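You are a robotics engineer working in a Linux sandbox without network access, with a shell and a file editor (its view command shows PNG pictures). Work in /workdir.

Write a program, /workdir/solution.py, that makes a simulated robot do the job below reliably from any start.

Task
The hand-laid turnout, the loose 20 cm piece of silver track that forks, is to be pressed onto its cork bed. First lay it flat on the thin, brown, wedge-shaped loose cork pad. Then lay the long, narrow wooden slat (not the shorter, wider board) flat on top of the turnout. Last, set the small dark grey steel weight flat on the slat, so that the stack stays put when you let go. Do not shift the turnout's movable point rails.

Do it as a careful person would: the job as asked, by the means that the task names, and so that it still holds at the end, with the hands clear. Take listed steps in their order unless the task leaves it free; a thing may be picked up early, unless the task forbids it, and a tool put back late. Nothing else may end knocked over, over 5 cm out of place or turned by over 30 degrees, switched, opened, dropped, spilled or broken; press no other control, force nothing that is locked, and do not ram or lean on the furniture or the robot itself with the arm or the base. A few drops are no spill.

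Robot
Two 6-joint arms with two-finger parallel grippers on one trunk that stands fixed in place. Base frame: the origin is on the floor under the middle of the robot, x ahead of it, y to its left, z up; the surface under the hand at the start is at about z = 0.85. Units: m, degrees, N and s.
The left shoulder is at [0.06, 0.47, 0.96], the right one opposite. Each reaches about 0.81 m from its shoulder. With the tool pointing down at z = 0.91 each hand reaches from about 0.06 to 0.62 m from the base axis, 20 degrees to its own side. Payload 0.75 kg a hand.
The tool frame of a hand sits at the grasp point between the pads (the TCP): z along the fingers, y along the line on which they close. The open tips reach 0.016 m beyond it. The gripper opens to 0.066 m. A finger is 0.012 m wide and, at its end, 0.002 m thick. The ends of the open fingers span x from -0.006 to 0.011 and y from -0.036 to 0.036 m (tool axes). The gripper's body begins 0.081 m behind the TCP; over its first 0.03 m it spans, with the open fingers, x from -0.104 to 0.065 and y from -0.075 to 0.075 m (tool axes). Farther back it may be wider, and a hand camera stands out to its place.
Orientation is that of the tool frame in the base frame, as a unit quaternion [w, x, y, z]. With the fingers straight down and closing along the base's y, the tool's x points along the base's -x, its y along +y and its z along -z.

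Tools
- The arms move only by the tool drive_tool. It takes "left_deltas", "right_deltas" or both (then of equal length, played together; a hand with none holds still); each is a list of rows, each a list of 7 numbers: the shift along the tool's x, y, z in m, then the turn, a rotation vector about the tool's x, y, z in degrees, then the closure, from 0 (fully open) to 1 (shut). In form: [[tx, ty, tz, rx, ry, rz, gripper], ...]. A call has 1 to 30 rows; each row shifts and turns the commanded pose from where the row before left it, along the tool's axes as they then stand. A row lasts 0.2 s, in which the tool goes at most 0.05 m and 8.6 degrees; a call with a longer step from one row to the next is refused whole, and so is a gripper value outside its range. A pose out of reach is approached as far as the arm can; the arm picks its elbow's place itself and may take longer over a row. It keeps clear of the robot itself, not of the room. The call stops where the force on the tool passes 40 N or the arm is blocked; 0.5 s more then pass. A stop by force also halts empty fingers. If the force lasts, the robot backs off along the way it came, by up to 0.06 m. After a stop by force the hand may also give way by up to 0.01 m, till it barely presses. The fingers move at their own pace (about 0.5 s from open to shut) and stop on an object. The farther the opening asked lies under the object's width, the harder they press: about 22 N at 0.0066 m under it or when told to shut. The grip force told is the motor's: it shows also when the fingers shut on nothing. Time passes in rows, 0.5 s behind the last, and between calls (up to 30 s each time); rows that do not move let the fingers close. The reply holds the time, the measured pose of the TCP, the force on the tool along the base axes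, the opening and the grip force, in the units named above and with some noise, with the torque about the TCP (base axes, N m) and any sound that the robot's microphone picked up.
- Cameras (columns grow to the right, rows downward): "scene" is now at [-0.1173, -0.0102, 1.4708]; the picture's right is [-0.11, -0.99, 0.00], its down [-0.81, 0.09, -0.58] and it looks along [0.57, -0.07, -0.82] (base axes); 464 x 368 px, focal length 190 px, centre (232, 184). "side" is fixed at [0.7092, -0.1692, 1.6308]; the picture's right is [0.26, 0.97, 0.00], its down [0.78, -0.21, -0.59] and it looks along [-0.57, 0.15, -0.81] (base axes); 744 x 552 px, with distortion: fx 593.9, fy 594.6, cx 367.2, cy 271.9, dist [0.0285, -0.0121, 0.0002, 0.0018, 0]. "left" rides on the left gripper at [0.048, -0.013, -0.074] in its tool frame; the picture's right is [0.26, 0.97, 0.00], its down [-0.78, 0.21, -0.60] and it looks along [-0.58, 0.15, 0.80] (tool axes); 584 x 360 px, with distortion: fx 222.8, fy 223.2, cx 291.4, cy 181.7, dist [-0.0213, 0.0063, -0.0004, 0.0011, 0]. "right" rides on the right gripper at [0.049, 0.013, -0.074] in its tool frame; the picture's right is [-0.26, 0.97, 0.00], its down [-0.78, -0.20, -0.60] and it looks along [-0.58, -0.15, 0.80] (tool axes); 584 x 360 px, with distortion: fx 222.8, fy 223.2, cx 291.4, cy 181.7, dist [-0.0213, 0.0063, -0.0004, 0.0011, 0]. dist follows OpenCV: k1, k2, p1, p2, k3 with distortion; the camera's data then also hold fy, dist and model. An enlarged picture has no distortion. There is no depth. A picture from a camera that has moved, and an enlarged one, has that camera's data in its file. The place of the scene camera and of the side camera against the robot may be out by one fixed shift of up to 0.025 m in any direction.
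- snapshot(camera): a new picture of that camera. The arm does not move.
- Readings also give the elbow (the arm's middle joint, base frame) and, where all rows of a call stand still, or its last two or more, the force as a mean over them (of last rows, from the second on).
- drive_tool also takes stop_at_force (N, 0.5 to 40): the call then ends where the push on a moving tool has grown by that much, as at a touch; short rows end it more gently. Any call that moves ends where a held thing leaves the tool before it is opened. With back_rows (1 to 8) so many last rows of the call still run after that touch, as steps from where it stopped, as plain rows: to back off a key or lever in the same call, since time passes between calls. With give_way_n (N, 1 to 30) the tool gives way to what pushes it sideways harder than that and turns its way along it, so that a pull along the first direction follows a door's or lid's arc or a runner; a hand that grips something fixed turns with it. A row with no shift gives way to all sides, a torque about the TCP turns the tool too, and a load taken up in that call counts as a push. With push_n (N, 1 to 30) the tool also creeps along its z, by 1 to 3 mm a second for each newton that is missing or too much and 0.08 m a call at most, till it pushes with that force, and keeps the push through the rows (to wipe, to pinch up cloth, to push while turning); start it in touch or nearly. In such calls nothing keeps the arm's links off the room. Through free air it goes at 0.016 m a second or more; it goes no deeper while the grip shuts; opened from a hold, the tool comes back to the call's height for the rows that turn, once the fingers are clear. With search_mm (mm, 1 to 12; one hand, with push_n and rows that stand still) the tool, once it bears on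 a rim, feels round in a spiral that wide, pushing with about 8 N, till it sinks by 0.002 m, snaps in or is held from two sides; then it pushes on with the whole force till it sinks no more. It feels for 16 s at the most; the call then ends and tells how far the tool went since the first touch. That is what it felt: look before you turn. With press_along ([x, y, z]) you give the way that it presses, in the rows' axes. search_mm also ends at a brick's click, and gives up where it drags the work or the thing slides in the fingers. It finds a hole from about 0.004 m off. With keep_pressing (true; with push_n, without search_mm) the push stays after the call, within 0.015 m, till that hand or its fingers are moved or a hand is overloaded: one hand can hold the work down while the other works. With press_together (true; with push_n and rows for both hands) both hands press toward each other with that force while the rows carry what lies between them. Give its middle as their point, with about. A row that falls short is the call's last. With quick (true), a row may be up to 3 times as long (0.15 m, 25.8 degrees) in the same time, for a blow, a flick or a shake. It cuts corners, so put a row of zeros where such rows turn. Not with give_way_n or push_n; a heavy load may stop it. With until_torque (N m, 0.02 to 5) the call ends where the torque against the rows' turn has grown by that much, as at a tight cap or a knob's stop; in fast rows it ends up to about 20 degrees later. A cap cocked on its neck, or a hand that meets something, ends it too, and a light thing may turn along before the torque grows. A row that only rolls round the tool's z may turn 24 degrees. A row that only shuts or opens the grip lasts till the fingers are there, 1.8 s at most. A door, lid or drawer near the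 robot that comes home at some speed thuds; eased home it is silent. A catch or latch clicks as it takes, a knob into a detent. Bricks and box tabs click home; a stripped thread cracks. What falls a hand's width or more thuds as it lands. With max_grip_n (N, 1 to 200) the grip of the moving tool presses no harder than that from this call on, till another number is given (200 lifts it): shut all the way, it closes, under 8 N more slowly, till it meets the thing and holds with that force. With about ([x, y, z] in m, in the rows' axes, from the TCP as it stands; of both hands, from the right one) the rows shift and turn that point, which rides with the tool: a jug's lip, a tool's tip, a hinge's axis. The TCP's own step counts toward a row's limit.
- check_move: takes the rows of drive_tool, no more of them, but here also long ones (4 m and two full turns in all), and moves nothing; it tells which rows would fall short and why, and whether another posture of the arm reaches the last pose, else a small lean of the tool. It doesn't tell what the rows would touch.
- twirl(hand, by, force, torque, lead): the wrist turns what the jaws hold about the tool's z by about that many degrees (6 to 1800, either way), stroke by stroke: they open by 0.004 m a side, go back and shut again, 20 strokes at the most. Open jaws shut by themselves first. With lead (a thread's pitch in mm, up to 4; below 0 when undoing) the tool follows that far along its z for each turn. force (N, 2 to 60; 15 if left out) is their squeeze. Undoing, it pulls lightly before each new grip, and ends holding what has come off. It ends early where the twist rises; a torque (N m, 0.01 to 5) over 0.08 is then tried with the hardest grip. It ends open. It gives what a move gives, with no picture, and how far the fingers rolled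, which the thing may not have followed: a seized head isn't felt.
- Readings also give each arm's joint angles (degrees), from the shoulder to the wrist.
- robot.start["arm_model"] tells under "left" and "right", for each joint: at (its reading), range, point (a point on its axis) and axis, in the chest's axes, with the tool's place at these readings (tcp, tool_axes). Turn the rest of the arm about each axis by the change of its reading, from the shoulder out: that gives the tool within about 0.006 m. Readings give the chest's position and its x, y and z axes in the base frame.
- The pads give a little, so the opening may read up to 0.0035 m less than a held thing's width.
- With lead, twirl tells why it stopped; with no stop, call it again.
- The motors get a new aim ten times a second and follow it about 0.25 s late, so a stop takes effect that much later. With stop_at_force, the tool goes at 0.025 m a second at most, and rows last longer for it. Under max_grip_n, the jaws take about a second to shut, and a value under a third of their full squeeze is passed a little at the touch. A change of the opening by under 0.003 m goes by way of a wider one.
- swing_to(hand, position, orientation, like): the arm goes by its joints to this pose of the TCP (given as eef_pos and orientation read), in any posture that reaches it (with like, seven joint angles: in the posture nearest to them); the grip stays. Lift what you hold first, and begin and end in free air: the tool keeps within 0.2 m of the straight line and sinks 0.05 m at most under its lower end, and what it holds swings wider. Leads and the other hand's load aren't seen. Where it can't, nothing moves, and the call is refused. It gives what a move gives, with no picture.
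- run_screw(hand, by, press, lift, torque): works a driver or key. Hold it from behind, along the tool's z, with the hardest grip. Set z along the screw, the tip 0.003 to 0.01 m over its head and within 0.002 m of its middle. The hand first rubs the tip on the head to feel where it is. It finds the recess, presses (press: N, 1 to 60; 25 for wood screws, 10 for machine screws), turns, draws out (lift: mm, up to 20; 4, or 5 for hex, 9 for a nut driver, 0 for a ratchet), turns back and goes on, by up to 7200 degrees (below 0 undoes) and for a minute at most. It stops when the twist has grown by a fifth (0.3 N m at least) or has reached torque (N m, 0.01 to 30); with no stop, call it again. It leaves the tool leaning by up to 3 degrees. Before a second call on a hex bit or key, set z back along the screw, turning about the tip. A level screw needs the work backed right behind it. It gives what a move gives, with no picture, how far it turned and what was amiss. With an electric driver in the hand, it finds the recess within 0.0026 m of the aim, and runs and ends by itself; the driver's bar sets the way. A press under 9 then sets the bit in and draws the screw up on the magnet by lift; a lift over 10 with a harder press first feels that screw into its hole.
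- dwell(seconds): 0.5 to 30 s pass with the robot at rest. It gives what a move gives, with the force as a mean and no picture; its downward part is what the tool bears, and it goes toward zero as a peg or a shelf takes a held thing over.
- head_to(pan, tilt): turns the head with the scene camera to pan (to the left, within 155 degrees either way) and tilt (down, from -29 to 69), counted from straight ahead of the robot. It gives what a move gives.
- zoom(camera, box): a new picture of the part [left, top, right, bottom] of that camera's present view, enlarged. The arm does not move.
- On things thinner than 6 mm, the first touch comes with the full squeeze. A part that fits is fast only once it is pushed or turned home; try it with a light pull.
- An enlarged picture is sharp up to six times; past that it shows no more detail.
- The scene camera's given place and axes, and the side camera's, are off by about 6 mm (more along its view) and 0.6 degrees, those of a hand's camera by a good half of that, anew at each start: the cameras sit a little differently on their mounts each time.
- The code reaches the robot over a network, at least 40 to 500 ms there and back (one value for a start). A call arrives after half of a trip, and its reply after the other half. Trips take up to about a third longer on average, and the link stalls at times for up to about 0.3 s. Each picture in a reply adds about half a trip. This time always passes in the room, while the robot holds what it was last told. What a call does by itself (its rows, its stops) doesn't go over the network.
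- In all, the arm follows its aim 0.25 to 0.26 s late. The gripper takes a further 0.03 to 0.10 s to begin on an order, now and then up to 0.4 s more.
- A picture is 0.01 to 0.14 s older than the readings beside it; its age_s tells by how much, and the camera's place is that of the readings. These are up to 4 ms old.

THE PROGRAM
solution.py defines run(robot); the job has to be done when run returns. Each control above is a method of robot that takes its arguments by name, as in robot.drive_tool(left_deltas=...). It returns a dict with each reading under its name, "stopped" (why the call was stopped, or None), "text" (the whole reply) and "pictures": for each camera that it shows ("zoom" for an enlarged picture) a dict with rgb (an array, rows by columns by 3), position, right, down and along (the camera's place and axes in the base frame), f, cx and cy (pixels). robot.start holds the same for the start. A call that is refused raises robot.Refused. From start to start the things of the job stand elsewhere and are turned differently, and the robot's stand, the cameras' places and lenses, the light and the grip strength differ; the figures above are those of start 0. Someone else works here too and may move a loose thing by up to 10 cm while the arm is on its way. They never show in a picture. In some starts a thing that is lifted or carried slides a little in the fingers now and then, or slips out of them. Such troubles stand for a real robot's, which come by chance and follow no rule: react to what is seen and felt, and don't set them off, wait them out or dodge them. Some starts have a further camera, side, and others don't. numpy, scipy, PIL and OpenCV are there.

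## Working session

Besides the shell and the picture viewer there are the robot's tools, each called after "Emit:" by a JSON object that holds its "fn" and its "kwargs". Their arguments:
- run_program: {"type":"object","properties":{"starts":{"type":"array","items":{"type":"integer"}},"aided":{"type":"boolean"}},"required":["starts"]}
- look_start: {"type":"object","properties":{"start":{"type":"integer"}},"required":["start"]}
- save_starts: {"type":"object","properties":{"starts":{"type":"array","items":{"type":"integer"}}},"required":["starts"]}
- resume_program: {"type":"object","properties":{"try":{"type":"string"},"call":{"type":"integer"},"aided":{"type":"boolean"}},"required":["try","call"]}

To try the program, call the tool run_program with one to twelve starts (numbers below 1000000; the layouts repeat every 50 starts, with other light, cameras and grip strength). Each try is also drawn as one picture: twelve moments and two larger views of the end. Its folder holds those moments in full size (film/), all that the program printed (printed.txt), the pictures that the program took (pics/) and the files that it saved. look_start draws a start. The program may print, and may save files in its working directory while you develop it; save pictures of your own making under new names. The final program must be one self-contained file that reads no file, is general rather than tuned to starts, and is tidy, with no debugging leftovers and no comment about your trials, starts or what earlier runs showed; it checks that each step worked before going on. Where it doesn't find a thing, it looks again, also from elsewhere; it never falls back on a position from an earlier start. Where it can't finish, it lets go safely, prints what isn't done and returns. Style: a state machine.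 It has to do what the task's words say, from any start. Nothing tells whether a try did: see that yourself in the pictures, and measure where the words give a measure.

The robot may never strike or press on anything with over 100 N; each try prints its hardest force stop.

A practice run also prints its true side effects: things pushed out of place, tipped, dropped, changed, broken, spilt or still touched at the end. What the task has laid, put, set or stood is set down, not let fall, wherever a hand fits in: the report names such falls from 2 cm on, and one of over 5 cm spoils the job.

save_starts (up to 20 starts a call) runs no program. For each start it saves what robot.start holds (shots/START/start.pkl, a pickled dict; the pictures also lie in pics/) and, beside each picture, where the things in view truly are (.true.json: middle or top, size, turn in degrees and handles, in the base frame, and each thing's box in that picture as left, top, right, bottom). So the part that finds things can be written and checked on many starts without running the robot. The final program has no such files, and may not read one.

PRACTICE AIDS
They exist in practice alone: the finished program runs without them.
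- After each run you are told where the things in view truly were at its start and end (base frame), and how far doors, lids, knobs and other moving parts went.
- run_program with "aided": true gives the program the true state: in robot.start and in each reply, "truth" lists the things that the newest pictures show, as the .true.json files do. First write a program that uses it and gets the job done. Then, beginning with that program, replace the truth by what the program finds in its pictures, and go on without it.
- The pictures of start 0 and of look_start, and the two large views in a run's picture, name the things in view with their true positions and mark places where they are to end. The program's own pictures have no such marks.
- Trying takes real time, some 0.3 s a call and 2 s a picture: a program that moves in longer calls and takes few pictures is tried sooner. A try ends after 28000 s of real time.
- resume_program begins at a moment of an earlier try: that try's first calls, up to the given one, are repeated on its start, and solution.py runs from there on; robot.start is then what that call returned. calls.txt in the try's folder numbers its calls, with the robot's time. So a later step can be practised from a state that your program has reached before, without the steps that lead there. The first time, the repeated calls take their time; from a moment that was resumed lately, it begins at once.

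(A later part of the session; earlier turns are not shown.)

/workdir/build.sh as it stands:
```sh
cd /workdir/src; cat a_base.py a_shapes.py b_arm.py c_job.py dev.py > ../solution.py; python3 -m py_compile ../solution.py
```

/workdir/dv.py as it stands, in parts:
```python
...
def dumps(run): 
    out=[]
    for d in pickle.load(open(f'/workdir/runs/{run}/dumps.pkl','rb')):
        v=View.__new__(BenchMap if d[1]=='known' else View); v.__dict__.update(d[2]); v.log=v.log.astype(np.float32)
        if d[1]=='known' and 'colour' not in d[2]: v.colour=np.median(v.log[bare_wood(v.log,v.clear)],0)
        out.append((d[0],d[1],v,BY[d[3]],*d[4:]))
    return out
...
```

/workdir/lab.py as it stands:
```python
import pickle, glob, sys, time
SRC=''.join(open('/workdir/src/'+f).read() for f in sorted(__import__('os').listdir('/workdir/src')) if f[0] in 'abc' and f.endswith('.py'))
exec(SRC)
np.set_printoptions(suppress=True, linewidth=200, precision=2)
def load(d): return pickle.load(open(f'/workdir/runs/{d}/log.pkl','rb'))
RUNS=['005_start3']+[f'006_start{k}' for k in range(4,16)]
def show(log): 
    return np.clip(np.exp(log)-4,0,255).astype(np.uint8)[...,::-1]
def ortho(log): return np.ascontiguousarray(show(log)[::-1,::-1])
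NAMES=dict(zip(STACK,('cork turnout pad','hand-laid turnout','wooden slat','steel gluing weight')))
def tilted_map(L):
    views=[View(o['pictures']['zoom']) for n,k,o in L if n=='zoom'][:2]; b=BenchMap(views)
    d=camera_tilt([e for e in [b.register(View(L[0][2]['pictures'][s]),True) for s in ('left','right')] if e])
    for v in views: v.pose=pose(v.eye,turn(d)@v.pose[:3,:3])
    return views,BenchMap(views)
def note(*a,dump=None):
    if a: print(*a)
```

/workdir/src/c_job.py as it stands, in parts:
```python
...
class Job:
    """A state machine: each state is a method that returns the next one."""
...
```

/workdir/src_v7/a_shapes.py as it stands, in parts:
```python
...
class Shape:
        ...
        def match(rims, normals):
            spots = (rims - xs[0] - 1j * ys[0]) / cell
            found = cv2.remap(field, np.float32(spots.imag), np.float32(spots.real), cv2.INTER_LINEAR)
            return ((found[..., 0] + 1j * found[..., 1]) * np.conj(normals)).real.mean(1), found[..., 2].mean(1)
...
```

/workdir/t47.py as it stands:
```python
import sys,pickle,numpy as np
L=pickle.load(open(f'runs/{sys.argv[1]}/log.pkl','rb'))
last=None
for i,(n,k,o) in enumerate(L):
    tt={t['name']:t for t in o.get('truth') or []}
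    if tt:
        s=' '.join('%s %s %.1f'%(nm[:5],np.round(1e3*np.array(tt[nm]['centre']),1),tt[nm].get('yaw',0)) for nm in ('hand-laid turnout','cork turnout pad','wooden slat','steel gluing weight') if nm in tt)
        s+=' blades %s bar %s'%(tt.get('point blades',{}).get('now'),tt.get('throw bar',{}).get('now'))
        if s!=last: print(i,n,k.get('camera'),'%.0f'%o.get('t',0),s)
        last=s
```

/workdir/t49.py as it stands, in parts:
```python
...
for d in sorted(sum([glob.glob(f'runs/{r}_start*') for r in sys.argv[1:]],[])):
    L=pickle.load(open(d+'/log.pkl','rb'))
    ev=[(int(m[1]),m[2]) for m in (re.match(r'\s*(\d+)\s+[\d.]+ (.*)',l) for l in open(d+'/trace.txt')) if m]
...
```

Emit:
{"fn": "run_program", "kwargs": {"starts": [53,55,58,59,61,63,64,71], "aided": true}}

```text
start 53: the simulator could not run this start; take another

start 55: the simulator could not run this start; take another

start 58: the program ran to its end; ended at 1685 s after 773 calls; force stops 0; side effects: none; picture: runs/019_start58/film.png
truly, at the start (base frame, m): hand-laid turnout middle [0.359, 0.04, 0.851], turned -90.0 degrees; cork turnout pad middle [0.406, -0.148, 0.851], turned -92.0 degrees; wooden slat middle [0.414, 0.251, 0.852], turned 0.0 degrees; steel gluing weight middle [0.336, 0.131, 0.86], turned 21.0 degrees; point blades middle [0.326, 0.048, 0.852], turned to 0.0 degrees (shut 0.0, open 1.0); throw bar middle [0.273, 0.051, 0.851], slid to 0.0 (shut 0.0, open 0.002); dried glue flake middle [0.626, -0.016, 0.85], turned -90.0 degrees; needle file middle [0.629, 0.011, 0.851], turned -55.0 degrees; basswood tie board middle [0.522, -0.28, 0.851], turned -90.0 degrees; scrap of sandpaper middle [0.62, 0.126, 0.852]; tie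 stub middle [0.585, 0.174, 0.851], turned -40.0 degrees; glue spreader middle [0.61, 0.18, 0.852], turned -90.0 degrees; sanding block middle [0.535, 0.375, 0.865], turned -86.0 degrees; black plastic chip middle [0.727, 0.002, 0.851], turned -90.0 degrees; yellow foam shim middle [0.721, 0.059, 0.851], turned -90.0 degrees; art brush middle [0.39, -0.435, 0.855], turned -2.0 degrees
truly, at the end (base frame, m): hand-laid turnout middle [0.44, -0.249, 0.851], turned 167.0 degrees; cork turnout pad middle [0.406, -0.14, 0.851], turned -90.0 degrees; wooden slat middle [0.281, -0.086, 0.852], turned -91.0 degrees; steel gluing weight middle [0.315, -0.229, 0.86], turned -90.0 degrees; tie stain jar lid middle [0.39, -0.51, 0.895], turned -90.0 degrees; art brush middle [0.39, -0.435, 0.855], turned -2.0 degrees; tie stain jar middle [0.39, -0.51, 0.874], turned -90.0 degrees; teaspoon middle [0.29, -0.55, 0.857], turned -85.0 degrees; point blades middle [0.456, -0.219, 0.852], turned to 0.9 degrees (shut 0.0, open 1.0); paper cup middle [0.39, -0.64, 0.906], turned -90.0 degrees; sanding block middle [0.535, 0.375, 0.865], turned -86.0 degrees; tumbler middle [0.49, -0.55, 0.896], turned -90.0 degrees; basswood tie board middle [0.522, -0.28, 0.851], turned -90.0 degrees; throw bar middle [0.471, -0.169, 0.851], slid to 0.0013 (shut 0.0, open 0.002); sponge middle [0.59, -0.48, 0.866]; pencil middle [0.515, 0.6, 0.854], turned -87.0 degrees
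truly, parts that move: point blades turns from 0 (shut) to 1 (open) degrees: 0 at the start, 0 to 0.9 on the way, 0.9 at the end; throw bar slides from 0 (shut) to 2 (open) mm: 0 at the start, 0 to 1.4 on the way, 1.3 at the end; nippers handle turns from 0 (shut) to 56 (open) degrees: -0 at the start, -0 to -0 on the way, -0 at the end
transport: INJECT
grasp: the turnout is not properly between the fingers
grasp: the turnout is not properly between the fingers
grasp: the turnout is not properly between the fingers
grasp: the turnout is not properly between the fingers
grasp: the turnout is not properly between the fingers
grasp: the turnout is not properly between the fingers
transport: INJECT
grasp: the slat is not properly between the fingers
grasp: the slat is not properly between the fingers
grasp: the slat is not properly between the fingers
grasp: the slat is not properly between the fingers
grasp: the slat is not properly between the fingers
transport: INJECT
grasp: the turnout is not properly between the fingers
Not done: the turnout is not seen lying on the cork pad.
Not done: the slat is not seen lying on the turnout.
Not done: the weight is not seen lying on the slat.

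start 59: the simulator could not run this start; take another

start 61: the program did not end by itself; ended at 572 s after 308 calls; force stops 0; side effects: none; picture: runs/019_start61/film.png
truly, at the start (base frame, m): hand-laid turnout middle [0.309, -0.01, 0.851], turned -90.0 degrees; cork turnout pad middle [0.295, -0.114, 0.851], turned 2.0 degrees; wooden slat middle [0.417, 0.205, 0.852], turned 168.0 degrees; steel gluing weight middle [0.265, 0.197, 0.86], turned -25.0 degrees; point blades middle [0.276, -0.002, 0.852], turned to 0.0 degrees (shut 0.0, open 1.0); sanding block middle [0.485, 0.325, 0.865], turned -86.0 degrees; throw bar middle [0.223, 0.001, 0.851], slid to 0.0 (shut 0.0, open 0.002); track cleaning block middle [0.565, 0.33, 0.859], turned -82.0 degrees; spool of solder middle [0.548, 0.43, 0.866], turned -90.0 degrees; needle file middle [0.579, -0.039, 0.851], turned -55.0 degrees; glue spreader middle [0.56, 0.13, 0.852], turned -90.0 degrees; pencil middle [0.465, 0.55, 0.854], turned -87.0 degrees; scrap of sandpaper middle [0.57, 0.076, 0.852]; basswood tie board middle [0.472, -0.33, 0.851], turned -90.0 degrees; nippers handle middle [0.674, 0.17, 0.857], turned to -0.0 degrees (shut 0.0, open 56.0); white styrene chip middle [0.662, -0.003, 0.851], turned -90.0 degrees
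truly, at the end (base frame, m): hand-laid turnout middle [0.333, -0.098, 0.854], turned -81.0 degrees; cork turnout pad middle [0.33, -0.089, 0.851], turned 2.0 degrees; wooden slat middle [0.417, 0.205, 0.852], turned 168.0 degrees; steel gluing weight middle [0.265, 0.197, 0.86], turned -25.0 degrees; sanding block middle [0.485, 0.325, 0.865], turned -86.0 degrees; glue spreader middle [0.56, 0.13, 0.852], turned -90.0 degrees; track cleaning block middle [0.565, 0.33, 0.859], turned -82.0 degrees; scrap of sandpaper middle [0.57, 0.076, 0.852]; nippers handle middle [0.674, 0.17, 0.857], turned to -0.0 degrees (shut 0.0, open 56.0); spool of solder middle [0.548, 0.43, 0.866], turned -90.0 degrees; needle file middle [0.579, -0.039, 0.851], turned -55.0 degrees; art brush middle [0.34, -0.485, 0.855], turned -2.0 degrees; tie stain jar lid middle [0.34, -0.56, 0.895], turned -90.0 degrees; strip of plastic ties middle [0.733, 0.154, 0.851], turned -87.0 degrees; yellow foam shim middle [0.671, 0.009, 0.851], turned -90.0 degrees; white styrene chip middle [0.662, -0.003, 0.851], turned -90.0 degrees
truly, parts that move: point blades turns from 0 (shut) to 1 (open) degrees: 0 at the start, 0 to 1.1 on the way, 1.1 at the end; throw bar slides from 0 (shut) to 2 (open) mm: 0 at the start, 0 to 1.6 on the way, 1.6 at the end; nippers handle turns from 0 (shut) to 56 (open) degrees: -0 at the start, -0 to -0 on the way, -0 at the end
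approach: the turnout is not where it was
transport: INJECT
approach: the turnout is not where it was
grasp: right arm: stopped in row 5 (right hand): the held thing left the tool; the commanded pose is now the measured one
grasp: the turnout is not properly between the fingers
grasp: the turnout is not properly between the fingers
grasp: the turnout is not properly between the fingers
grasp: right arm: stopped in row 6 (right hand): the held thing left the tool; the commanded pose is now the measured one
grasp: right arm: stopped in row 6 (right hand): the held thing left the tool; the commanded pose is now the measured one

start 63: the simulator could not run this start; take another

start 64: the program ran to its end; ended at 1795 s after 822 calls; force stops 0; side effects: none; picture: runs/019_start64/film.png
truly, at the start (base frame, m): hand-laid turnout middle [0.309, -0.01, 0.851], turned -90.0 degrees; cork turnout pad middle [0.346, -0.197, 0.851], turned 81.0 degrees; wooden slat middle [0.399, 0.184, 0.852], turned 26.0 degrees; steel gluing weight middle [0.24, 0.153, 0.86], turned 171.0 degrees; point blades middle [0.276, -0.002, 0.852], turned to 0.0 degrees (shut 0.0, open 1.0); throw bar middle [0.223, 0.001, 0.851], slid to 0.0 (shut 0.0, open 0.002); tie stub middle [0.535, 0.124, 0.851], turned -40.0 degrees; sanding block middle [0.485, 0.325, 0.865], turned -86.0 degrees; glue spreader middle [0.56, 0.13, 0.852], turned -90.0 degrees; scrap of sandpaper middle [0.57, 0.076, 0.852]; track cleaning block middle [0.565, 0.33, 0.859], turned -82.0 degrees; needle file middle [0.579, -0.039, 0.851], turned -55.0 degrees; basswood tie board middle [0.472, -0.33, 0.851], turned -90.0 degrees; nippers handle middle [0.674, 0.17, 0.857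], turned to -0.0 degrees (shut 0.0, open 56.0); spool of solder middle [0.548, 0.43, 0.866], turned -90.0 degrees; yellow foam shim middle [0.671, 0.009, 0.851], turned -90.0 degrees
truly, at the end (base frame, m): hand-laid turnout middle [0.366, -0.191, 0.854], turned 0.0 degrees; cork turnout pad middle [0.354, -0.192, 0.851], turned 83.0 degrees; wooden slat middle [0.36, -0.19, 0.858], turned -93.0 degrees; steel gluing weight middle [0.302, -0.196, 0.862], turned 95.0 degrees; throw bar middle [0.354, -0.277, 0.854], slid to 0.0003 (shut 0.0, open 0.002); tie stain jar lid middle [0.34, -0.56, 0.895], turned -90.0 degrees; art brush middle [0.34, -0.485, 0.855], turned -2.0 degrees; point blades middle [0.358, -0.225, 0.855], turned to 0.2 degrees (shut 0.0, open 1.0); tie stain jar middle [0.34, -0.56, 0.874], turned -90.0 degrees; basswood tie board middle [0.472, -0.33, 0.851], turned -90.0 degrees; sanding block middle [0.485, 0.325, 0.865], turned -86.0 degrees; teaspoon middle [0.24, -0.6, 0.857], turned -85.0 degrees; tumbler middle [0.44, -0.6, 0.896], turned -90.0 degrees; pencil middle [0.465, 0.55, 0.854], turned -87.0 degrees; paper cup middle [0.34, -0.69, 0.906], turned -90.0 degrees; spool of solder middle [0.548, 0.43, 0.866], turned -90.0 degrees
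truly, parts that move: point blades turns from 0 (shut) to 1 (open) degrees: 0 at the start, 0 to 0.3 on the way, 0.2 at the end; throw bar slides from 0 (shut) to 2 (open) mm: 0 at the start, 0 to 0.4 on the way, 0.3 at the end; nippers handle turns from 0 (shut) to 56 (open) degrees: -0 at the start, -0 to -0 on the way, -0 at the end
transport: INJECT
approach: the turnout is not where it was
transport: INJECT
grasp: the slat is not properly between the fingers
grasp: the slat is not properly between the fingers
transport: INJECT
grasp: the turnout is not properly between the fingers
grasp: the weight is not properly between the fingers
grasp: the weight is not properly between the fingers
grasp: the weight is not properly between the fingers
grasp: the weight is not properly between the fingers
grasp: the weight is not properly between the fingers
grasp: the weight is not properly between the fingers
grasp: the weight is not properly between the fingers
grasp: the weight is not properly between the fingers
grasp: the weight is not properly between the fingers
Not done: the weight is not seen lying on the slat.

start 71: the simulator could not run this start; take another
```

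```bash
cd /workdir; free -m; df -h . | tail -1; du -sh runs; ls runs | grep 019; for s in 53 55 59 61; do echo == $s; ls -la runs/019_start$s 2>/dev/null | head -12; tail -3 runs/019_start$s/trace.txt 2>/dev/null; tail -5 runs/019_start$s/printed.txt 2>/dev/null; done; ls -la runs/019_start58
```

```text
               total        used        free      shared  buff/cache   available
Mem:            3987         385        3335          13         509        3601
Swap:              0           0           0
/dev/vda        252G   17G   65G  21% /
15G	runs
019_start53
019_start55
019_start58
019_start59
019_start61
019_start63
019_start64
019_start71
== 53
total 152
drwxr-xr-x   4 agent agent  4096 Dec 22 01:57 .
drwxr-xr-x 101 agent agent  4096 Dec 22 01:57 ..
drwxr-xr-x   2 agent agent 20480 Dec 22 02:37 .link
drwxr-xr-x   2 agent agent 12288 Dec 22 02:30 pics
-rw-r--r--   1 agent agent   162 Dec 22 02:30 printed.txt
-rw-r--r--   1 agent agent 71323 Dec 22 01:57 solution.py
-rw-r--r--   1 agent agent 29786 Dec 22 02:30 trace.txt
426 744.3    find slat None 0.66
426 744.3    find turnout None 0.66
426 744.3    find cork pad None 0.66
transport: INJECT
transport: INJECT
transport: INJECT
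grasp: the weight is not properly between the fingers
grasp: the weight is not properly between the fingers
== 55
total 140
drwxr-xr-x   4 agent agent  4096 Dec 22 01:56 .
drwxr-xr-x 101 agent agent  4096 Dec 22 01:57 ..
drwxr-xr-x   2 agent agent 20480 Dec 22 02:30 .link
drwxr-xr-x   2 agent agent  4096 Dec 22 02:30 pics
-rw-r--r--   1 agent agent   306 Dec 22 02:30 printed.txt
-rw-r--r--   1 agent agent 71323 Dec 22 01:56 solution.py
-rw-r--r--   1 agent agent 27862 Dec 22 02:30 trace.txt
399 767.1 recover
399 767.1 let_go
402 775.6 survey
transport: right arm: stopped in row 8 (right hand): the held thing left the tool; the commanded pose is now the measured one
transport: INJECT
transport: right arm: stopped in row 8 (right hand): the held thing left the tool; the commanded pose is now the measured one
transport: INJECT
transport: INJECT
== 59
total 140
drwxr-xr-x   4 agent agent  4096 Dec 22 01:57 .
drwxr-xr-x 101 agent agent  4096 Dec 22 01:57 ..
drwxr-xr-x   2 agent agent 20480 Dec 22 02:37 .link
drwxr-xr-x   2 agent agent  4096 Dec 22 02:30 pics
-rw-r--r--   1 agent agent   234 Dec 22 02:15 printed.txt
-rw-r--r--   1 agent agent 71323 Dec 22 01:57 solution.py
-rw-r--r--   1 agent agent 26249 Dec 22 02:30 trace.txt
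379 741.4 decide
379 741.4 PLAN weight left offset 0.0 flip 180 pitch 0 spot [ 0.32 -0.01  0.85] 90 cost 8.3
379 741.4 approach
transport: INJECT
transport: INJECT
grasp: the slat is not properly between the fingers
grasp: the slat is not properly between the fingers
grasp: the slat is not properly between the fingers
== 61
total 1268
drwxr-xr-x   4 agent agent    4096 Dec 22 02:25 .
drwxr-xr-x 101 agent agent    4096 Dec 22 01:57 ..
-rw-r--r--   1 agent agent    6607 Jan  1  1970 calls.txt
drwxr-xr-x   2 agent agent    4096 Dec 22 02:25 film
-rw-r--r--   1 agent agent 1166008 Jan  1  1970 film.png
drwxr-xr-x   2 agent agent    4096 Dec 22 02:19 pics
-rw-r--r--   1 agent agent     633 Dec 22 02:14 printed.txt
-rw-r--r--   1 agent agent   71323 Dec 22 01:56 solution.py
-rw-r--r--   1 agent agent   21807 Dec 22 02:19 trace.txt
307 569.2    look [ 0.28  0.54 -0.15] [-0.11  0.2  -0.05] False
307 569.2    confirm slat [0.52 0.   0.  ] score 0.89 share 0.73
307 569.2    settle [ -2.69   0.43 -15.21] [0.07 0.22 0.08]
grasp: the turnout is not properly between the fingers
grasp: the turnout is not properly between the fingers
grasp: the turnout is not properly between the fingers
grasp: right arm: stopped in row 6 (right hand): the held thing left the tool; the commanded pose is now the measured one
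grasp: right arm: stopped in row 6 (right hand): the held thing left the tool; the commanded pose is now the measured one
total 731820
drwxr-xr-x   4 agent agent      4096 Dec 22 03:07 .
drwxr-xr-x 101 agent agent      4096 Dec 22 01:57 ..
-rw-r--r--   1 agent agent     17256 Jan  1  1970 calls.txt
-rw-r--r--   1 agent agent 648626878 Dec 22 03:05 dumps.pkl
drwxr-xr-x   2 agent agent      4096 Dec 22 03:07 film
-rw-r--r--   1 agent agent   1288570 Jan  1  1970 film.png
-rw-r--r--   1 agent agent  99272964 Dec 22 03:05 log.pkl
drwxr-xr-x   2 agent agent     12288 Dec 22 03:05 pics
-rw-r--r--   1 agent agent       861 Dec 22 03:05 printed.txt
-rw-r--r--   1 agent agent     71323 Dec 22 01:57 solution.py
-rw-r--r--   1 agent agent     55357 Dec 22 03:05 trace.txt
```

```bash
cd /workdir; ps aux --sort=-rss | head -5 | cut -c1-150; cat > src/dev.py <<'E'


import pickle, time, traceback
np.set_printoptions(suppress=True, linewidth=200, precision=2)
CLOCK = [0, 0]
def note(*a, dump=None):
    if dump:
        v = dump[1]
        if dump[0] != 'known':
            with open('dumps.seq', 'ab') as f: pickle.dump((CLOCK[0], dump[0], dict(log=v.log.astype(np.float16), clear=v.clear, pose=v.pose, focal=v.focal, centre=v.centre, distortion=v.distortion), *dump[2:]), f)
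        return
    open('trace.txt', 'a').write('%3d %5.1f ' % tuple(CLOCK) + ' '.join(map(str, a)) + '\n')
class Recorder:
    def __init__(s, robot):
        s._r = robot; s.start = robot.start; s.Refused = robot.Refused; s.keep('start', {}, robot.start)
    def keep(s, *item):
        with open('log.seq', 'ab') as f: pickle.dump(item, f)
    def __getattr__(s, name):
        def call(**k):
            o = getattr(s._r, name)(**k); s.keep(name, k, o); CLOCK[:] = CLOCK[0] + 1, o.get('t', CLOCK[1]); return o
        return call
def run(robot):
    try:
        Job(Recorder(robot)).run()
    except Exception:
        traceback.print_exc(); note(traceback.format_exc())
E
cat > rd.py <<'E'
import pickle,os
def rd(d,name='log'):
    if os.path.exists(f'{d}/{name}.pkl'): return pickle.load(open(f'{d}/{name}.pkl','rb'))
    out=[]
    with open(f'{d}/{name}.seq','rb') as f:
        while True:
            try: out.append(pickle.load(f))
            except Exception: return out
E
sed -i "s#^def load(d): .*#import rd as _rd\ndef load(d): return _rd.rd(f'/workdir/runs/{d}')#" lab.py
sed -i "s#pickle.load(open(f'/workdir/runs/{run}/dumps.pkl','rb'))#__import__('rd').rd(f'/workdir/runs/{run}','dumps')#" dv.py
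sed -i "s#pickle.load(open(d+'/log.pkl','rb'))#__import__('rd').rd(d)#" sm.py t49.py
sed -i "s#pickle.load(open(f'runs/{sys.argv\[1\]}/log.pkl','rb'))#__import__('rd').rd(f'runs/{sys.argv[1]}')#" t47.py
sh build.sh
for s in 53 55 59 61 63 71; do echo == $s; grep "PLAN\|TROUBLE\|INJECT drop\|look_around" runs/019_start$s/trace.txt | cut -c1-110 | sed 's/offset//;s/stopped in row//' ; done
```

```text
USER       PID %CPU %MEM    VSZ   RSS TTY      STAT START   TIME COMMAND
root         1  0.9  0.3  68748 13852 ?        S<Ll Dec21   5:19 /process_api --firecracker-init --addr 0.0.0.0:2024 --max-ws-buffer-size 32768 --bloc
agent     8050 50.0  0.1   7112  4196 ?        R    03:12   0:00 ps aux --sort=-rss
agent      447  0.0  0.0   5960  3432 ?        Ss   Dec21   0:01 bash /dev/fd/3
== 53
  8   4.7 PLAN turnout right  -0.037 flip 0 pitch 0 seat [ 0.3  -0.11  0.85] 79 cost 6.1
 27  57.1 INJECT drop turnout [ 14.32 -15.87  22.71]
 28  57.9 TROUBLE INJECT
 33  63.1 PLAN turnout right  -0.037 flip 0 pitch 0 spot [ 0.35 -0.24  0.85] 60 cost 21.2
 71 117.0 PLAN turnout right  -0.037 flip 0 pitch 0 seat [ 0.3  -0.11  0.85] 79 cost 2.1
109 170.1 PLAN slat left  0.0 flip 180 pitch 8 spot [0.26 0.04 0.85] 60 cost 10.5
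142 224.9 PLAN slat right  0.0 flip 0 pitch 0 seat [ 0.3  -0.11  0.86] 79 cost 0.3
168 267.8 INJECT drop slat [-6.48 17.09 24.62]
169 268.8 TROUBLE INJECT
174 273.9 PLAN slat right  0.0 flip 0 pitch -8 spot [ 0.35 -0.21  0.85] 60 cost 20.2
207 331.8 PLAN turnout right  -0.037 flip 0 pitch 0 spot [ 0.38 -0.01  0.85] 75 cost 21.2
246 392.6 PLAN turnout right  -0.037 flip 0 pitch 0 seat [ 0.3  -0.11  0.85] 78 cost 2.0
282 445.3 PLAN slat right  0.0 flip 0 pitch -8 seat [ 0.3  -0.11  0.86] 78 cost 1.0
318 498.4 PLAN weight left  0.0 flip 180 pitch 0 spot [0.24 0.01 0.85] 90 cost 14.8
348 544.1 PLAN weight right  0.0 flip 0 pitch 0 seat [ 0.3  -0.11  0.86] 78 cost 0.0
371 589.4 INJECT drop weight [ 1.29 15.37 24.03]
372 591.2 TROUBLE INJECT
377 598.8 PLAN weight right  0.0 flip 0 pitch -8 spot [ 0.36 -0.15  0.85] 60 cost 20.2
391 641.0 TROUBLE the weight is not properly between the fingers
396 648.3 look_around
404 688.5 PLAN weight right  0.0 flip 0 pitch 8 spot [ 0.37 -0.15  0.85] 60 cost 20.2
419 725.6 TROUBLE the weight is not properly between the fingers
424 732.8 look_around
== 55
  8   4.9 PLAN turnout right  -0.037 flip 0 pitch 0 seat [ 0.37 -0.21  0.85] -7 cost 0.3
 24  54.5 TROUBLE right arm:  8 (right hand): the held thing left the tool; the commanded pose i
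 29  59.8 PLAN turnout right  -0.037 flip 180 pitch 0 seat [ 0.37 -0.21  0.85] -7 cost 1.7
 50 103.6 INJECT drop turnout [-4.78 16.39 22.45]
 51 104.5 TROUBLE INJECT
 56 111.3 PLAN turnout right  -0.037 flip 0 pitch 0 spot [ 0.42 -0.06  0.85] 0 cost 21.5
 89 164.3 PLAN turnout right  -0.037 flip 0 pitch 0 seat [ 0.37 -0.2   0.85] -8 cost 2.2
118 217.8 TROUBLE right arm:  8 (right hand): the held thing left the tool; the commanded pose i
123 223.0 PLAN turnout right  -0.037 flip 180 pitch 0 seat [ 0.37 -0.2   0.85] -8 cost 3.9
164 293.8 PLAN slat left  0.0 flip 180 pitch 0 spot [ 0.34 -0.02  0.85] 60 cost 9.2
200 362.7 PLAN slat right  0.0 flip 0 pitch 0 seat [ 0.37 -0.2   0.86] -8 cost 0.4
230 415.8 INJECT drop slat [-11.17  21.83  23.18]
231 417.2 TROUBLE INJECT
236 422.8 PLAN slat right  0.0 flip 180 pitch 0 spot [ 0.37 -0.12  0.85] 180 cost 19.5
271 484.0 PLAN turnout right  -0.037 flip 180 pitch 0 spot [ 0.41 -0.05  0.85] 0 cost 22.3
305 544.0 PLAN turnout right  -0.037 flip 180 pitch 0 seat [ 0.37 -0.2   0.85] -7 cost 2.9
338 603.1 PLAN slat right  0.0 flip 180 pitch 0 seat [ 0.38 -0.19  0.86] 173 cost 0.2
380 708.3 PLAN weight right  0.0 flip 0 pitch 16 seat [ 0.38 -0.19  0.86] -7 cost 5.0
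398 765.1 INJECT drop weight [-15.69  24.94  21.38]
399 767.1 TROUBLE INJECT
== 59
  8   5.2 PLAN turnout right  -0.037 flip 0 pitch 0 seat [ 0.45 -0.18  0.85] 80 cost 0.7
 12  33.7 TROUBLE the turnout is not where it was
 17  40.4 PLAN turnout right  -0.037 flip 180 pitch 0 seat [ 0.45 -0.18  0.85] 80 cost 2.3
 37  88.2 INJECT drop turnout [ 1.96 16.32 24.7 ]
 38  89.3 TROUBLE INJECT
 43  95.4 PLAN turnout right  -0.037 flip 0 pitch 0 spot [ 0.38 -0.07  0.85] 90 cost 21.3
 79 153.7 PLAN turnout right  -0.037 flip 0 pitch 0 seat [ 0.44 -0.17  0.85] 80 cost 2.1
110 206.0 PLAN slat left  0.0 flip 180 pitch 0 spot [ 0.32 -0.01  0.85] 75 cost 8.6
145 269.1 PLAN slat right  0.0 flip 0 pitch 0 seat [ 0.44 -0.17  0.86] 80 cost 0.2
166 310.7 INJECT drop slat [-5.98 19.5  24.58]
167 311.9 TROUBLE INJECT
172 317.4 PLAN slat right  0.0 flip 0 pitch 8 spot [ 0.38 -0.07  0.85] 90 cost 20.3
186 353.2 TROUBLE the slat is not properly between the fingers
191 359.3 PLAN slat right  0.0 flip 0 pitch -8 spot [ 0.38 -0.08  0.85] 90 cost 20.3
210 402.7 TROUBLE the slat is not properly between the fingers
215 408.9 PLAN slat right  0.0 flip 180 pitch 0 spot [ 0.31 -0.01  0.85] 105 cost 20.4
234 448.4 TROUBLE the slat is not properly between the fingers
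239 455.1 PLAN slat right  0.0 flip 0 pitch 0 spot [ 0.38 -0.07  0.85] 90 cost 21.3
275 515.6 PLAN turnout right  -0.037 flip 0 pitch 0 spot [ 0.31 -0.02  0.85] 90 cost 21.5
314 576.6 PLAN turnout right  -0.037 flip 0 pitch 0 seat [ 0.45 -0.17  0.85] 80 cost 2.2
350 664.0 PLAN slat right  0.0 flip 0 pitch 0 seat [ 0.45 -0.17  0.86] 80 cost 2.1
379 741.4 PLAN weight left  0.0 flip 180 pitch 0 spot [ 0.32 -0.01  0.85] 90 cost 8.3
== 61
  8   4.8 PLAN turnout right  -0.037 flip 0 pitch 0 seat [ 0.28 -0.12  0.85] 6 cost 0.3
 12  32.9 TROUBLE the turnout is not where it was
 17  39.3 PLAN turnout right  -0.037 flip 180 pitch 0 spot [ 0.4  -0.07  0.85] -30 cost 9.1
 54  98.2 PLAN turnout right  -0.037 flip 180 pitch 0 seat [ 0.28 -0.12  0.85] 6 cost 1.1
 71 133.1 INJECT drop turnout [-10.7   30.37  22.5 ]
 72 133.9 TROUBLE INJECT
 77 140.3 look_around
 95 187.9 PLAN turnout right  -0.037 flip 0 pitch 0 spot [0.32 0.   0.85] 15 cost 21.4
 97 191.2 TROUBLE the turnout is not where it was
101 195.2 look_around
119 242.5 PLAN turnout right  -0.037 flip 180 pitch 0 spot [ 0.31 -0.21  0.85] 0 cost 22.4
139 275.4 TROUBLE right arm:  5 (right hand): the held thing left the tool; the commanded pose i
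144 281.6 PLAN turnout right  -0.037 flip 0 pitch 0 spot [ 0.32 -0.2   0.85] 0 cost 23.4
158 308.0 TROUBLE the turnout is not properly between the fingers
163 313.1 PLAN turnout right  -0.037 flip 180 pitch 0 spot [ 0.31 -0.23  0.85] 0 cost 24.3
175 340.5 TROUBLE the turnout is not properly between the fingers
180 346.7 PLAN turnout right  -0.037 flip 0 pitch 0 spot [ 0.37 -0.18  0.85] 0 cost 25.4
194 371.9 TROUBLE the turnout is not properly between the fingers
199 376.7 PLAN turnout right  -0.037 flip 180 pitch 0 spot [ 0.31 -0.23  0.85] 0 cost 26.4
215 410.8 TROUBLE right arm:  6 (right hand): the held thing left the tool; the commanded pose i
220 417.0 PLAN turnout right  -0.037 flip 0 pitch 0 spot [ 0.34 -0.01  0.85] 15 cost 27.4
233 441.3 TROUBLE right arm:  6 (right hand): the held thing left the tool; the commanded pose i
238 446.3 PLAN turnout right  -0.037 flip 180 pitch 0 spot [ 0.31 -0.23  0.85] 0 cost 28.4
273 502.0 PLAN turnout right  -0.037 flip 180 pitch 0 seat [ 0.32 -0.1   0.85] 5 cost 9.1
303 552.2 PLAN slat left  0.0 flip 180 pitch 0 spot [ 0.3  -0.01  0.85] 180 cost 8.7
== 63
  8   5.0 PLAN turnout right  -0.037 flip 0 pitch 0 seat [ 0.38 -0.13  0.85] 39 cost 0.5
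 26  57.9 INJECT drop turnout [-3.99 20.82 25.13]
 27  59.0 TROUBLE INJECT
 32  64.2 PLAN turnout right  -0.037 flip 0 pitch 0 spot [ 0.48 -0.18  0.85] 30 cost 21.1
 51  97.5 TROUBLE the turnout is not properly between the fingers
 56 102.7 PLAN turnout right  -0.037 flip 0 pitch 0 spot [ 0.47 -0.18  0.85] 30 cost 23.1
 76 136.9 TROUBLE the turnout is not properly between the fingers
 81 142.2 PLAN turnout right  -0.037 flip 0 pitch 0 spot [ 0.44 -0.19  0.85] 30 cost 25.1
115 193.6 PLAN turnout right  -0.037 flip 0 pitch 0 seat [ 0.38 -0.12  0.85] 39 cost 6.0
153 250.3 PLAN slat left  0.0 flip 180 pitch 8 spot [0.3  0.   0.85] 90 cost 9.3
188 313.8 PLAN slat right  0.0 flip 0 pitch 0 seat [ 0.38 -0.12  0.86] 39 cost 0.2
216 369.5 INJECT drop slat [ 3.1  14.6  23.94]
217 370.6 TROUBLE INJECT
222 376.4 PLAN slat right  0.0 flip 0 pitch 8 spot [ 0.48 -0.14  0.85] 30 cost 20.1
250 427.9 PLAN turnout right  -0.037 flip 0 pitch 0 spot [ 0.37 -0.01  0.85] 45 cost 25.2
287 487.8 PLAN turnout right  -0.037 flip 0 pitch 0 seat [ 0.38 -0.12  0.85] 39 cost 6.0
319 539.2 PLAN slat right  0.0 flip 0 pitch 8 seat [ 0.38 -0.12  0.86] 39 cost 1.0
352 594.1 PLAN weight left  0.0 flip 180 pitch 0 spot [ 0.3  -0.01  0.85] 90 cost 8.3
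382 664.1 PLAN weight right  0.0 flip 0 pitch 0 seat [ 0.38 -0.12  0.86] 39 cost 0.2
402 724.3 INJECT drop weight [-1.94 14.34 23.33]
403 726.2 TROUBLE INJECT
408 734.2 PLAN slat right  0.0 flip 0 pitch -8 spot [ 0.43 -0.18  0.85] 30 cost 20.1
== 71
  8   5.4 PLAN turnout left  -0.037 flip 0 pitch 0 seat [ 0.3  -0.04  0.85] -143 cost 7.5
 30  70.5 INJECT drop turnout [ -4.72 -30.95  22.52]
 31  71.8 TROUBLE INJECT
 36  78.8 PLAN turnout right  -0.037 flip 180 pitch 0 spot [ 0.41 -0.18  0.85] -165 cost 20.7
 55 116.7 TROUBLE the turnout is not properly between the fingers
 60 122.8 PLAN turnout right  -0.037 flip 0 pitch 0 spot [ 0.36 -0.19  0.85] -165 cost 22.3
 79 163.0 TROUBLE the turnout is not properly between the fingers
 84 170.4 look_around
 94 203.3 PLAN turnout right  -0.037 flip 180 pitch 0 spot [ 0.44 -0.15  0.85] -165 cost 22.6
111 232.4 TROUBLE the turnout is not properly between the fingers
116 238.7 PLAN turnout left  -0.037 flip 180 pitch 0 spot [0.34 0.04 0.85] 15 cost 24.4
150 305.5 PLAN turnout left  -0.037 flip 180 pitch 0 seat [ 0.3  -0.03  0.85] -144 cost 5.6
185 377.7 PLAN slat left  0.0 flip 0 pitch -8 seat [ 0.3  -0.03  0.86] 36 cost 4.6
205 421.2 INJECT drop slat [-16.41  37.    24.48]
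206 422.4 TROUBLE INJECT
211 428.8 PLAN slat right  0.0 flip 0 pitch 0 spot [ 0.41 -0.17  0.85] 15 cost 19.2
250 505.1 PLAN slat right  0.0 flip 0 pitch 0 seat [ 0.3  -0.03  0.86] 36 cost 0.0
280 559.8 PLAN weight left  0.0 flip 180 pitch 8 seat [ 0.3  -0.03  0.86] 36 cost 4.7
302 604.9 INJECT drop weight [-8.99 22.65 21.58]
303 607.0 TROUBLE INJECT
308 616.5 PLAN weight right  0.0 flip 0 pitch 0 spot [ 0.35 -0.23  0.85] 15 cost 19.2
340 705.6 PLAN slat right  0.0 flip 0 pitch 0 spot [ 0.43 -0.09  0.85] 30 cost 19.2
```

```bash
cd /workdir; awk '$1>=20 && $1<=135' runs/019_start58/trace.txt | grep -v "look \|settle\|way\|travel\|find weight\|find slat" | cut -c1-130 | head -130; python3 t47.py 019_start58 | cut -c1-150 | sed 's/woode.*blades/blades/' | head -40
```

```text
 20  42.8    rub 0.2 0.1
 21  44.5    down -2.2 [-0.31 -0.15  0.27] [0.06 0.11 0.4 ]
 22  45.8    rub 0.5 0.4
 23  47.9    down -3.2 [-0.2  -0.64  0.39] [-0.17 -0.01  0.29]
 24  49.2    rub 4.3 1.0
 25  51.2    pinch 7 18.9 5.8
 26  52.8    squeeze 18.1 29.3
 26  52.8    grasped [ 0.91 -0.52  0.38] [-0.28 -0.25  0.07]
 28  54.6 transport
 33  63.7 set_down
 34  65.0    down 4.8 [ 0.12 -0.3   5.77] [-0.21 -0.01 -0.12]
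 35  66.2    down 3.2 [-0.67 -0.22  2.16] [-0.13  0.07 -0.11]
 36  67.2    down 1.1 [-1.07 -0.13  0.35] [ 0.03  0.24 -0.1 ]
 36  67.2    landed [-1.2  -0.12  0.34] [ 0.03  0.24 -0.1 ]
 36  67.2 let_go
 39  73.1 survey
 41  73.1    find turnout (array([273.97, -48.71, 850.  ]), np.float64(-89.6)) 0.80
 41  73.1    find cork pad (array([ 396.2 , -145.06,  850.  ]), np.float64(-87.9)) 0.90
 41  73.1 decide
 41  73.1 PLAN turnout right offset -0.037 flip 180 pitch 0 seat [ 0.4  -0.15  0.85] -88 cost 0.2
 41  73.1 approach
 43  80.9    confirm turnout [-0.37  1.35 -0.3 ] score 0.86 share 0.54
 45  84.2    confirm turnout [ 0.23  1.28 -0.34] score 0.87 share 0.53
 46  86.3 grasp
 47  87.5    down 5.0 [-0.07 -0.54  4.18] [-0.16  0.08  0.23]
 48  88.5    down 2.5 [ 0.33 -0.22  1.97] [-0.16  0.08  0.23]
 49  89.9    rub 0.1 -0.3
 50  90.9    down 0.5 [ 0.44 -0.01  0.78] [-0.08  0.16 -0.1 ]
 51  92.2    rub 0.7 0.3
 52  93.2    down -1.1 [ 0.66 -0.7  -0.02] [-0.   -0.08 -0.1 ]
 53  94.6    rub 1.0 0.4
 54  96.2    pinch 7 18.9 7.6
 55  97.5    squeeze 18.6 29.5
 55  97.5    grasped [-0.97 -0.12  0.18] [-0.09  0.01 -0.26]
 57  99.3 transport
 59 103.8    confirm cork pad [2.85 1.35 0.07] score 0.94 share 0.48
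 60 106.7 INJECT drop turnout [  8.96 -24.41  24.24]
 61 108.5 TROUBLE INJECT
 61 108.5 recover
 61 108.5 let_go
 64 113.9 survey
 66 113.9    find turnout (array([ 371.76, -155.58,  850.  ]), np.float64(-82.0)) 0.78
 66 113.9    find cork pad (array([ 396.43, -145.13,  850.  ]), np.float64(-87.8)) 0.85
 66 113.9 decide
 66 113.9 PLAN turnout right offset -0.037 flip 0 pitch 0 spot [ 0.3  -0.17  0.85] -75 cost 20.3
 66 113.9 approach
 68 122.4    confirm turnout [ 0.3   1.13 -0.76] score 0.77 share 1.00
 70 126.2    confirm turnout [-3.68  1.05 -0.76] score 0.77 share 0.95
 71 128.4 grasp
 72 129.6    down 6.2 [-0.59  0.82  6.39] [ 0.18  0.24 -0.12]
 73 130.8    down 4.1 [-0.4  -0.37  3.26] [-0.05 -0.02  0.04]
 74 131.8    down 1.9 [-0.21 -0.17  2.96] [-0.12 -0.11  0.04]
 75 133.2    rub 0.0 -0.2
 76 134.4    down 0.9 [0.5  0.33 2.78] [ 0.13 -0.33 -0.05]
 77 135.2    rub 1.1 -0.0
 78 137.0    pinch 7 15.6 7.4
 78 137.0 TROUBLE the turnout is not properly between the fingers
 78 137.0 recover
 78 137.0 let_go
 81 142.4 survey
 83 142.4    find turnout (array([ 372.49, -154.93,  850.  ]), np.float64(-81.4)) 0.73
 83 142.4    find cork pad (array([ 394.7, -145. ,  850. ]), np.float64(-88.3)) 0.84
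 83 142.4 decide
 83 142.4 PLAN turnout right offset -0.037 flip 180 pitch 0 spot [ 0.31 -0.25  0.85] -90 cost 21.4
 83 142.4 approach
 85 151.3    confirm turnout [-0.45  0.9  -0.89] score 0.83 share 0.54
 87 155.0    confirm turnout [-0.38  1.28 -0.64] score 0.82 share 0.54
 88 157.4 grasp
 89 158.6    down 5.0 [ 0.25 -0.38  4.55] [ 0.07 -0.06  0.26]
 90 159.6    down 2.9 [0.57 0.23 3.27] [0.22 0.11 0.26]
 91 160.7    down 1.9 [0.44 0.23 3.15] [-0.01 -0.14  0.1 ]
 92 161.5    rub 0.4 0.5
 93 162.7    down 0.9 [0.35 0.63 2.96] [ 0.07 -0.05  0.1 ]
 94 163.5    rub 0.8 0.6
 95 164.8    down -0.1 [0.96 1.23 3.28] [ 0.33 -0.28 -0.07]
 96 165.6    rub 0.4 0.5
 97 167.0    down -1.1 [0.85 1.43 2.99] [ 0.33 -0.28 -0.07]
 98 168.3    rub 0.5 0.3
 99 169.8    down -2.1 [0.55 1.92 3.  ] [ 0.41 -0.35 -0.07]
100 170.6    rub 1.0 0.5
101 172.2    pinch 7 15.7 5.7
101 172.2 TROUBLE the turnout is not properly between the fingers
101 172.2 recover
101 172.2 let_go
104 177.2 survey
106 177.2    find turnout (array([ 371.74, -154.25,  850.  ]), np.float64(-83.2)) 0.71
106 177.2    find cork pad (array([ 394.25, -142.73,  850.  ]), np.float64(-87.4)) 0.84
106 177.2 decide
106 177.2 PLAN turnout right offset -0.037 flip 0 pitch 0 spot [ 0.3  -0.14  0.85] -75 cost 22.3
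106 177.2 approach
108 185.5    confirm turnout [ 0.15  1.12 -0.76] score 0.77 share 1.00
110 189.2    confirm turnout [ 0.38  1.13 -0.76] score 0.73 share 1.00
111 191.6 grasp
112 192.8    down 6.0 [-0.22  0.34  5.73] [ 0.11 -0.25 -0.23]
113 194.0    down 3.7 [-0.42 -0.34  3.41] [-0.07  0.05  0.25]
114 195.0    down 2.2 [-0.31 -0.34  3.21] [-0.07  0.05  0.25]
115 196.3    down 1.2 [-0.12 -0.35  3.21] [-0.06 -0.11  0.25]
116 197.6    rub 0.0 -0.3
117 198.8    down 0.2 [ 0.39 -0.34  2.91] [ 0.02 -0.02 -0.07]
118 200.1    rub 0.3 0.6
119 201.3    down -0.8 [0.28 0.05 3.12] [ 0.02 -0.18 -0.23]
120 202.7    rub 0.3 0.7
121 204.1    down -1.8 [0.67 0.85 2.83] [ 0.12 -0.41 -0.24]
122 205.4    rub 0.3 0.7
123 207.1    down -2.8 [0.79 1.25 2.86] [ 0.36 -0.49 -0.24]
124 208.4    rub 0.4 0.7
125 210.0    pinch 7 15.8 5.2
125 210.0 TROUBLE the turnout is not properly between the fingers
125 210.0 recover
125 210.0 let_go
128 215.4 survey
130 215.4    find turnout (array([ 372.7 , -152.93,  850.  ]), np.float64(-84.2)) 0.71
130 215.4    find cork pad (array([ 395.75, -140.37,  850.  ]), np.float64(-87.7)) 0.84
130 215.4 decide
130 215.4 PLAN turnout right offset -0.037 flip 180 pitch 0 spot [ 0.31 -0.25  0.85] -90 cost 23.4
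130 215.4 approach
132 223.6    confirm turnout [-0.38  1.35 -0.64] score 0.84 share 0.55
134 226.9    confirm turnout [-1.35  1.5  -0.55] score 0.80 share 0.54
135 229.1 grasp
0 start None 0 hand- [359.  40. 851.] -90.0 cork  [ 406. -148.  851.] -92.0 blades 0.0 bar 0.0
26 drive_tool None 53 hand- [360.  40. 851.] -90.0 cork  [ 406. -148.  851.] -92.0 blades 0.0 b
27 drive_tool None 55 hand- [361.  40. 873.] -90.0 cork  [ 406. -148.  851.] -92.0 blades -0.0 
29 drive_tool None 59 hand- [275. -51. 877.] -177.0 cork  [ 406. -148.  851.] -92.0 blades -0.0
30 drive_tool None 60 hand- [274. -52. 863.] -177.0 cork  [ 406. -148.  851.] -92.0 blades -0.0
31 snapshot left 0 hand- [274. -52. 862.] -177.0 cork  [ 406. -148.  851.] -92.0 blades -0.0 ba
32 drive_tool None 63 hand- [273. -51. 856.] -177.0 cork  [ 406. -148.  851.] -92.0 blades 0.0 
33 drive_tool None 64 hand- [275. -52. 857.] -177.0 cork  [ 406. -148.  851.] -92.0 blades -0.0
34 drive_tool None 65 hand- [275. -52. 856.] -177.0 cork  [ 406. -148.  851.] -92.0 blades -0.0
35 drive_tool None 66 hand- [274. -52. 853.] -177.0 cork  [ 406. -148.  851.] -92.0 blades 0.0 
36 drive_tool None 67 hand- [274. -52. 852.] -177.0 cork  [ 406. -148.  851.] -92.0 blades 0.0 
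37 drive_tool None 69 hand- [274. -51. 851.] -177.0 cork  [ 406. -148.  851.] -92.0 blades 0.0 
39 swing_to None 73 hand- [274. -51. 851.] -177.0 cork  [ 406. -148.  851.] -92.0 blades None b
42 drive_tool None 81 hand- [274. -51. 851.] -177.0 cork  [ 406. -148.  851.] -92.0 blades 0.0 
54 drive_tool None 96 hand- [271. -52. 851.] -177.0 cork  [ 406. -148.  851.] -92.0 blades 0.0 
55 drive_tool None 98 hand- [271. -51. 851.] -177.0 cork  [ 406. -148.  851.] -92.0 blades 0.0 
56 drive_tool None 99 hand- [272. -52. 874.] -177.0 cork  [ 406. -148.  851.] -92.0 blades 0.0 
58 drive_tool None 104 hand- [ 344. -176.  875.] -176.0 cork  [ 406. -148.  851.] -92.0 blades 
59 snapshot right 0 hand- [ 345. -176.  875.] -175.0 cork  [ 406. -148.  851.] -92.0 blades 0.0
60 drive_tool None 107 hand- [ 370. -159.  878.] -169.0 cork  [ 406. -148.  851.] -92.0 blades 
61 drive_tool None 108 hand- [ 370. -159.  853.] -170.0 cork  [ 406. -148.  851.] -92.0 blades 
75 drive_tool None 133 hand- [ 370. -159.  853.] -170.0 cork  [ 406. -148.  851.] -92.0 blades 
76 drive_tool None 134 hand- [ 371. -158.  853.] -170.0 cork  [ 407. -147.  851.] -92.0 blades 
77 drive_tool None 135 hand- [ 370. -158.  853.] -170.0 cork  [ 405. -148.  851.] -92.0 blades 
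78 drive_tool None 137 hand- [ 369. -160.  853.] -170.0 cork  [ 400. -149.  851.] -92.0 blades 
79 drive_tool None 138 hand- [ 371. -158.  853.] -169.0 cork  [ 404. -148.  851.] -93.0 blades 
80 drive_tool None 140 hand- [ 371. -159.  853.] -169.0 cork  [ 404. -148.  851.] -93.0 blades 
92 drive_tool None 162 hand- [ 370. -159.  853.] -170.0 cork  [ 403. -148.  851.] -92.0 blades 
93 drive_tool None 163 hand- [ 371. -158.  853.] -169.0 cork  [ 404. -148.  851.] -93.0 blades 
94 drive_tool None 164 hand- [ 371. -158.  853.] -169.0 cork  [ 404. -148.  851.] -92.0 blades 
95 drive_tool None 165 hand- [ 371. -158.  853.] -169.0 cork  [ 405. -147.  851.] -93.0 blades 
96 drive_tool None 166 hand- [ 371. -158.  853.] -169.0 cork  [ 404. -147.  851.] -93.0 blades 
97 drive_tool None 167 hand- [ 371. -157.  853.] -169.0 cork  [ 405. -147.  851.] -93.0 blades 
98 drive_tool None 168 hand- [ 371. -157.  853.] -169.0 cork  [ 404. -147.  851.] -93.0 blades 
99 drive_tool None 170 hand- [ 371. -157.  853.] -169.0 cork  [ 405. -146.  851.] -93.0 blades 
100 drive_tool None 171 hand- [ 371. -157.  853.] -169.0 cork  [ 404. -146.  851.] -92.0 blades
101 drive_tool None 172 hand- [ 371. -158.  853.] -171.0 cork  [ 400. -147.  851.] -92.0 blades
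102 drive_tool None 173 hand- [ 370. -158.  853.] -171.0 cork  [ 404. -146.  851.] -92.0 blades
116 drive_tool None 198 hand- [ 370. -158.  853.] -171.0 cork  [ 403. -146.  851.] -92.0 blades
117 drive_tool None 199 hand- [ 370. -158.  853.] -171.0 cork  [ 404. -146.  851.] -92.0 bladesTraceback (most recent call last):
  File "/workdir/t47.py", line 9, in <module>
    if s!=last: print(i,n,k.get('camera'),'%.0f'%o.get('t',0),s)
                ~~~~~^^^^^^^^^^^^^^^^^^^^^^^^^^^^^^^^^^^^^^^^^^^
BrokenPipeError: [Errno 32] Broken pipe
```

```bash
cd /workdir; cat > t64.py <<'E'
# when did the blades move
import sys,re,rd
for run in sys.argv[1:]:
    L=rd.rd('runs/'+run); ev=[(int(m[1]),m[2]) for m in (re.match(r'\s*(\d+)\s+[\d.]+ (.*)',l) for l in open(f'runs/{run}/trace.txt')) if m]
    last=(0,0); li=0; cur=[0,0]
    for i,(n,k,o) in enumerate(L):
        tt={t['name']:t for t in o.get('truth') or []}
        if 'point blades' in tt:
            b=tt['point blades']['now']
            if abs(b-last[0])>0.09:
                plan=[l for a,l in ev if a<i and l.startswith('PLAN')][-1]; st=[l for a,l in ev if a<i and re.fullmatch(r'\w+',l)][-1]
                print(run,li,'->',i,'blades',b,plan[5:50],st,'|',' / '.join(l.strip()[:40] for a,l in ev if a==i))
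                last=(b,0)
            li=i
E
python3 t64.py 019_start58 019_start64; python3 - <<'E'
import pickle
L=pickle.load(open('/workdir/runs/018_start51/log.pkl','rb'))
for t in L[0][2]['truth'][:6]: print(t)
E
ls v | head -50
```

```text
019_start58 77 -> 78 blades 0.7 turnout right offset -0.037 flip 0 pitch 0 sp grasp | pinch 7 15.6 7.4 / TROUBLE the turnout is not properly betw / recover / let_go
019_start58 100 -> 101 blades 0.4 turnout right offset -0.037 flip 180 pitch 0  grasp | pinch 7 15.7 5.7 / TROUBLE the turnout is not properly betw / recover / let_go
019_start58 101 -> 102 blades 0.5 turnout right offset -0.037 flip 180 pitch 0  let_go | 
019_start58 125 -> 126 blades 0.8 turnout right offset -0.037 flip 0 pitch 0 sp let_go | 
019_start58 418 -> 419 blades 0.7 slat right offset 0.0 flip 180 pitch 8 spot [ let_go | 
019_start58 685 -> 686 blades 0.8 weight right offset 0.0 flip 0 pitch 0 spot [ grasp | down -0.5 [0.48 1.16 3.3 ] [ 0.04 -0.03 
019_start58 686 -> 687 blades 0.9 weight right offset 0.0 flip 0 pitch 0 spot [ grasp | pinch 7 25.7 5.3
019_start64 222 -> 223 blades 0.1 slat right offset 0.0 flip 0 pitch 0 spot [0. grasp | rub 0.9 -0.3
019_start64 244 -> 245 blades 0.3 slat right offset 0.0 flip 0 pitch 8 spot [0. let_go | 
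019_start64 381 -> 382 blades 0.0 weight right offset 0.0 flip 0 pitch 0 seat [ transport | TROUBLE INJECT / recover / let_go
019_start64 460 -> 461 blades 0.2 turnout right offset -0.037 flip 0 pitch 0 se grasp | squeeze 10.3 29.2 / TROUBLE the turnout is not properly betw / recover / let_go
{'name': 'hand-laid turnout', 'centre': [0.359, -0.01, 0.851], 'size': [0.037, 0.003, 0.202], 'yaw': -90.0, 'tilt': 90, 'foot_top_z': [0.85, 0.853]}
{'name': 'cork turnout pad', 'centre': [0.454, -0.094, 0.851], 'size': [0.12, 0.044, 0.003], 'yaw': 156.0, 'tilt': 0, 'foot_top_z': [0.85, 0.853]}
{'name': 'wooden slat', 'centre': [0.422, 0.186, 0.852], 'size': [0.168, 0.032, 0.004], 'yaw': -27.0, 'tilt': 0, 'foot_top_z': [0.85, 0.854]}
{'name': 'steel gluing weight', 'centre': [0.441, 0.077, 0.86], 'size': [0.05, 0.025, 0.02], 'yaw': 9.0, 'tilt': 0, 'foot_top_z': [0.85, 0.87]}
{'name': 'throw bar', 'centre': [0.273, 0.001, 0.851], 'handles': [[0.273, 0.011, 0.851]], 'moves': 'slides', 'axis': [0.0, 1.0, 0.0], 'now': 0.0, 'shut_open': [0.0, 0.002]}
{'name': 'point blades', 'centre': [0.326, -0.002, 0.852], 'moves': 'turns', 'axis': [0.0, 0.0, -1.0], 'pivot': [0.36, -0.003, 0.852], 'now': 0.0, 'shut_open': [0.0, 1.0]}
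a.png
b.png
f1.png
f2.png
found.pkl
g1.png
hand.png
lags.pkl
left_f.png
right_f.png
s1.png
scene.png
side.png
```

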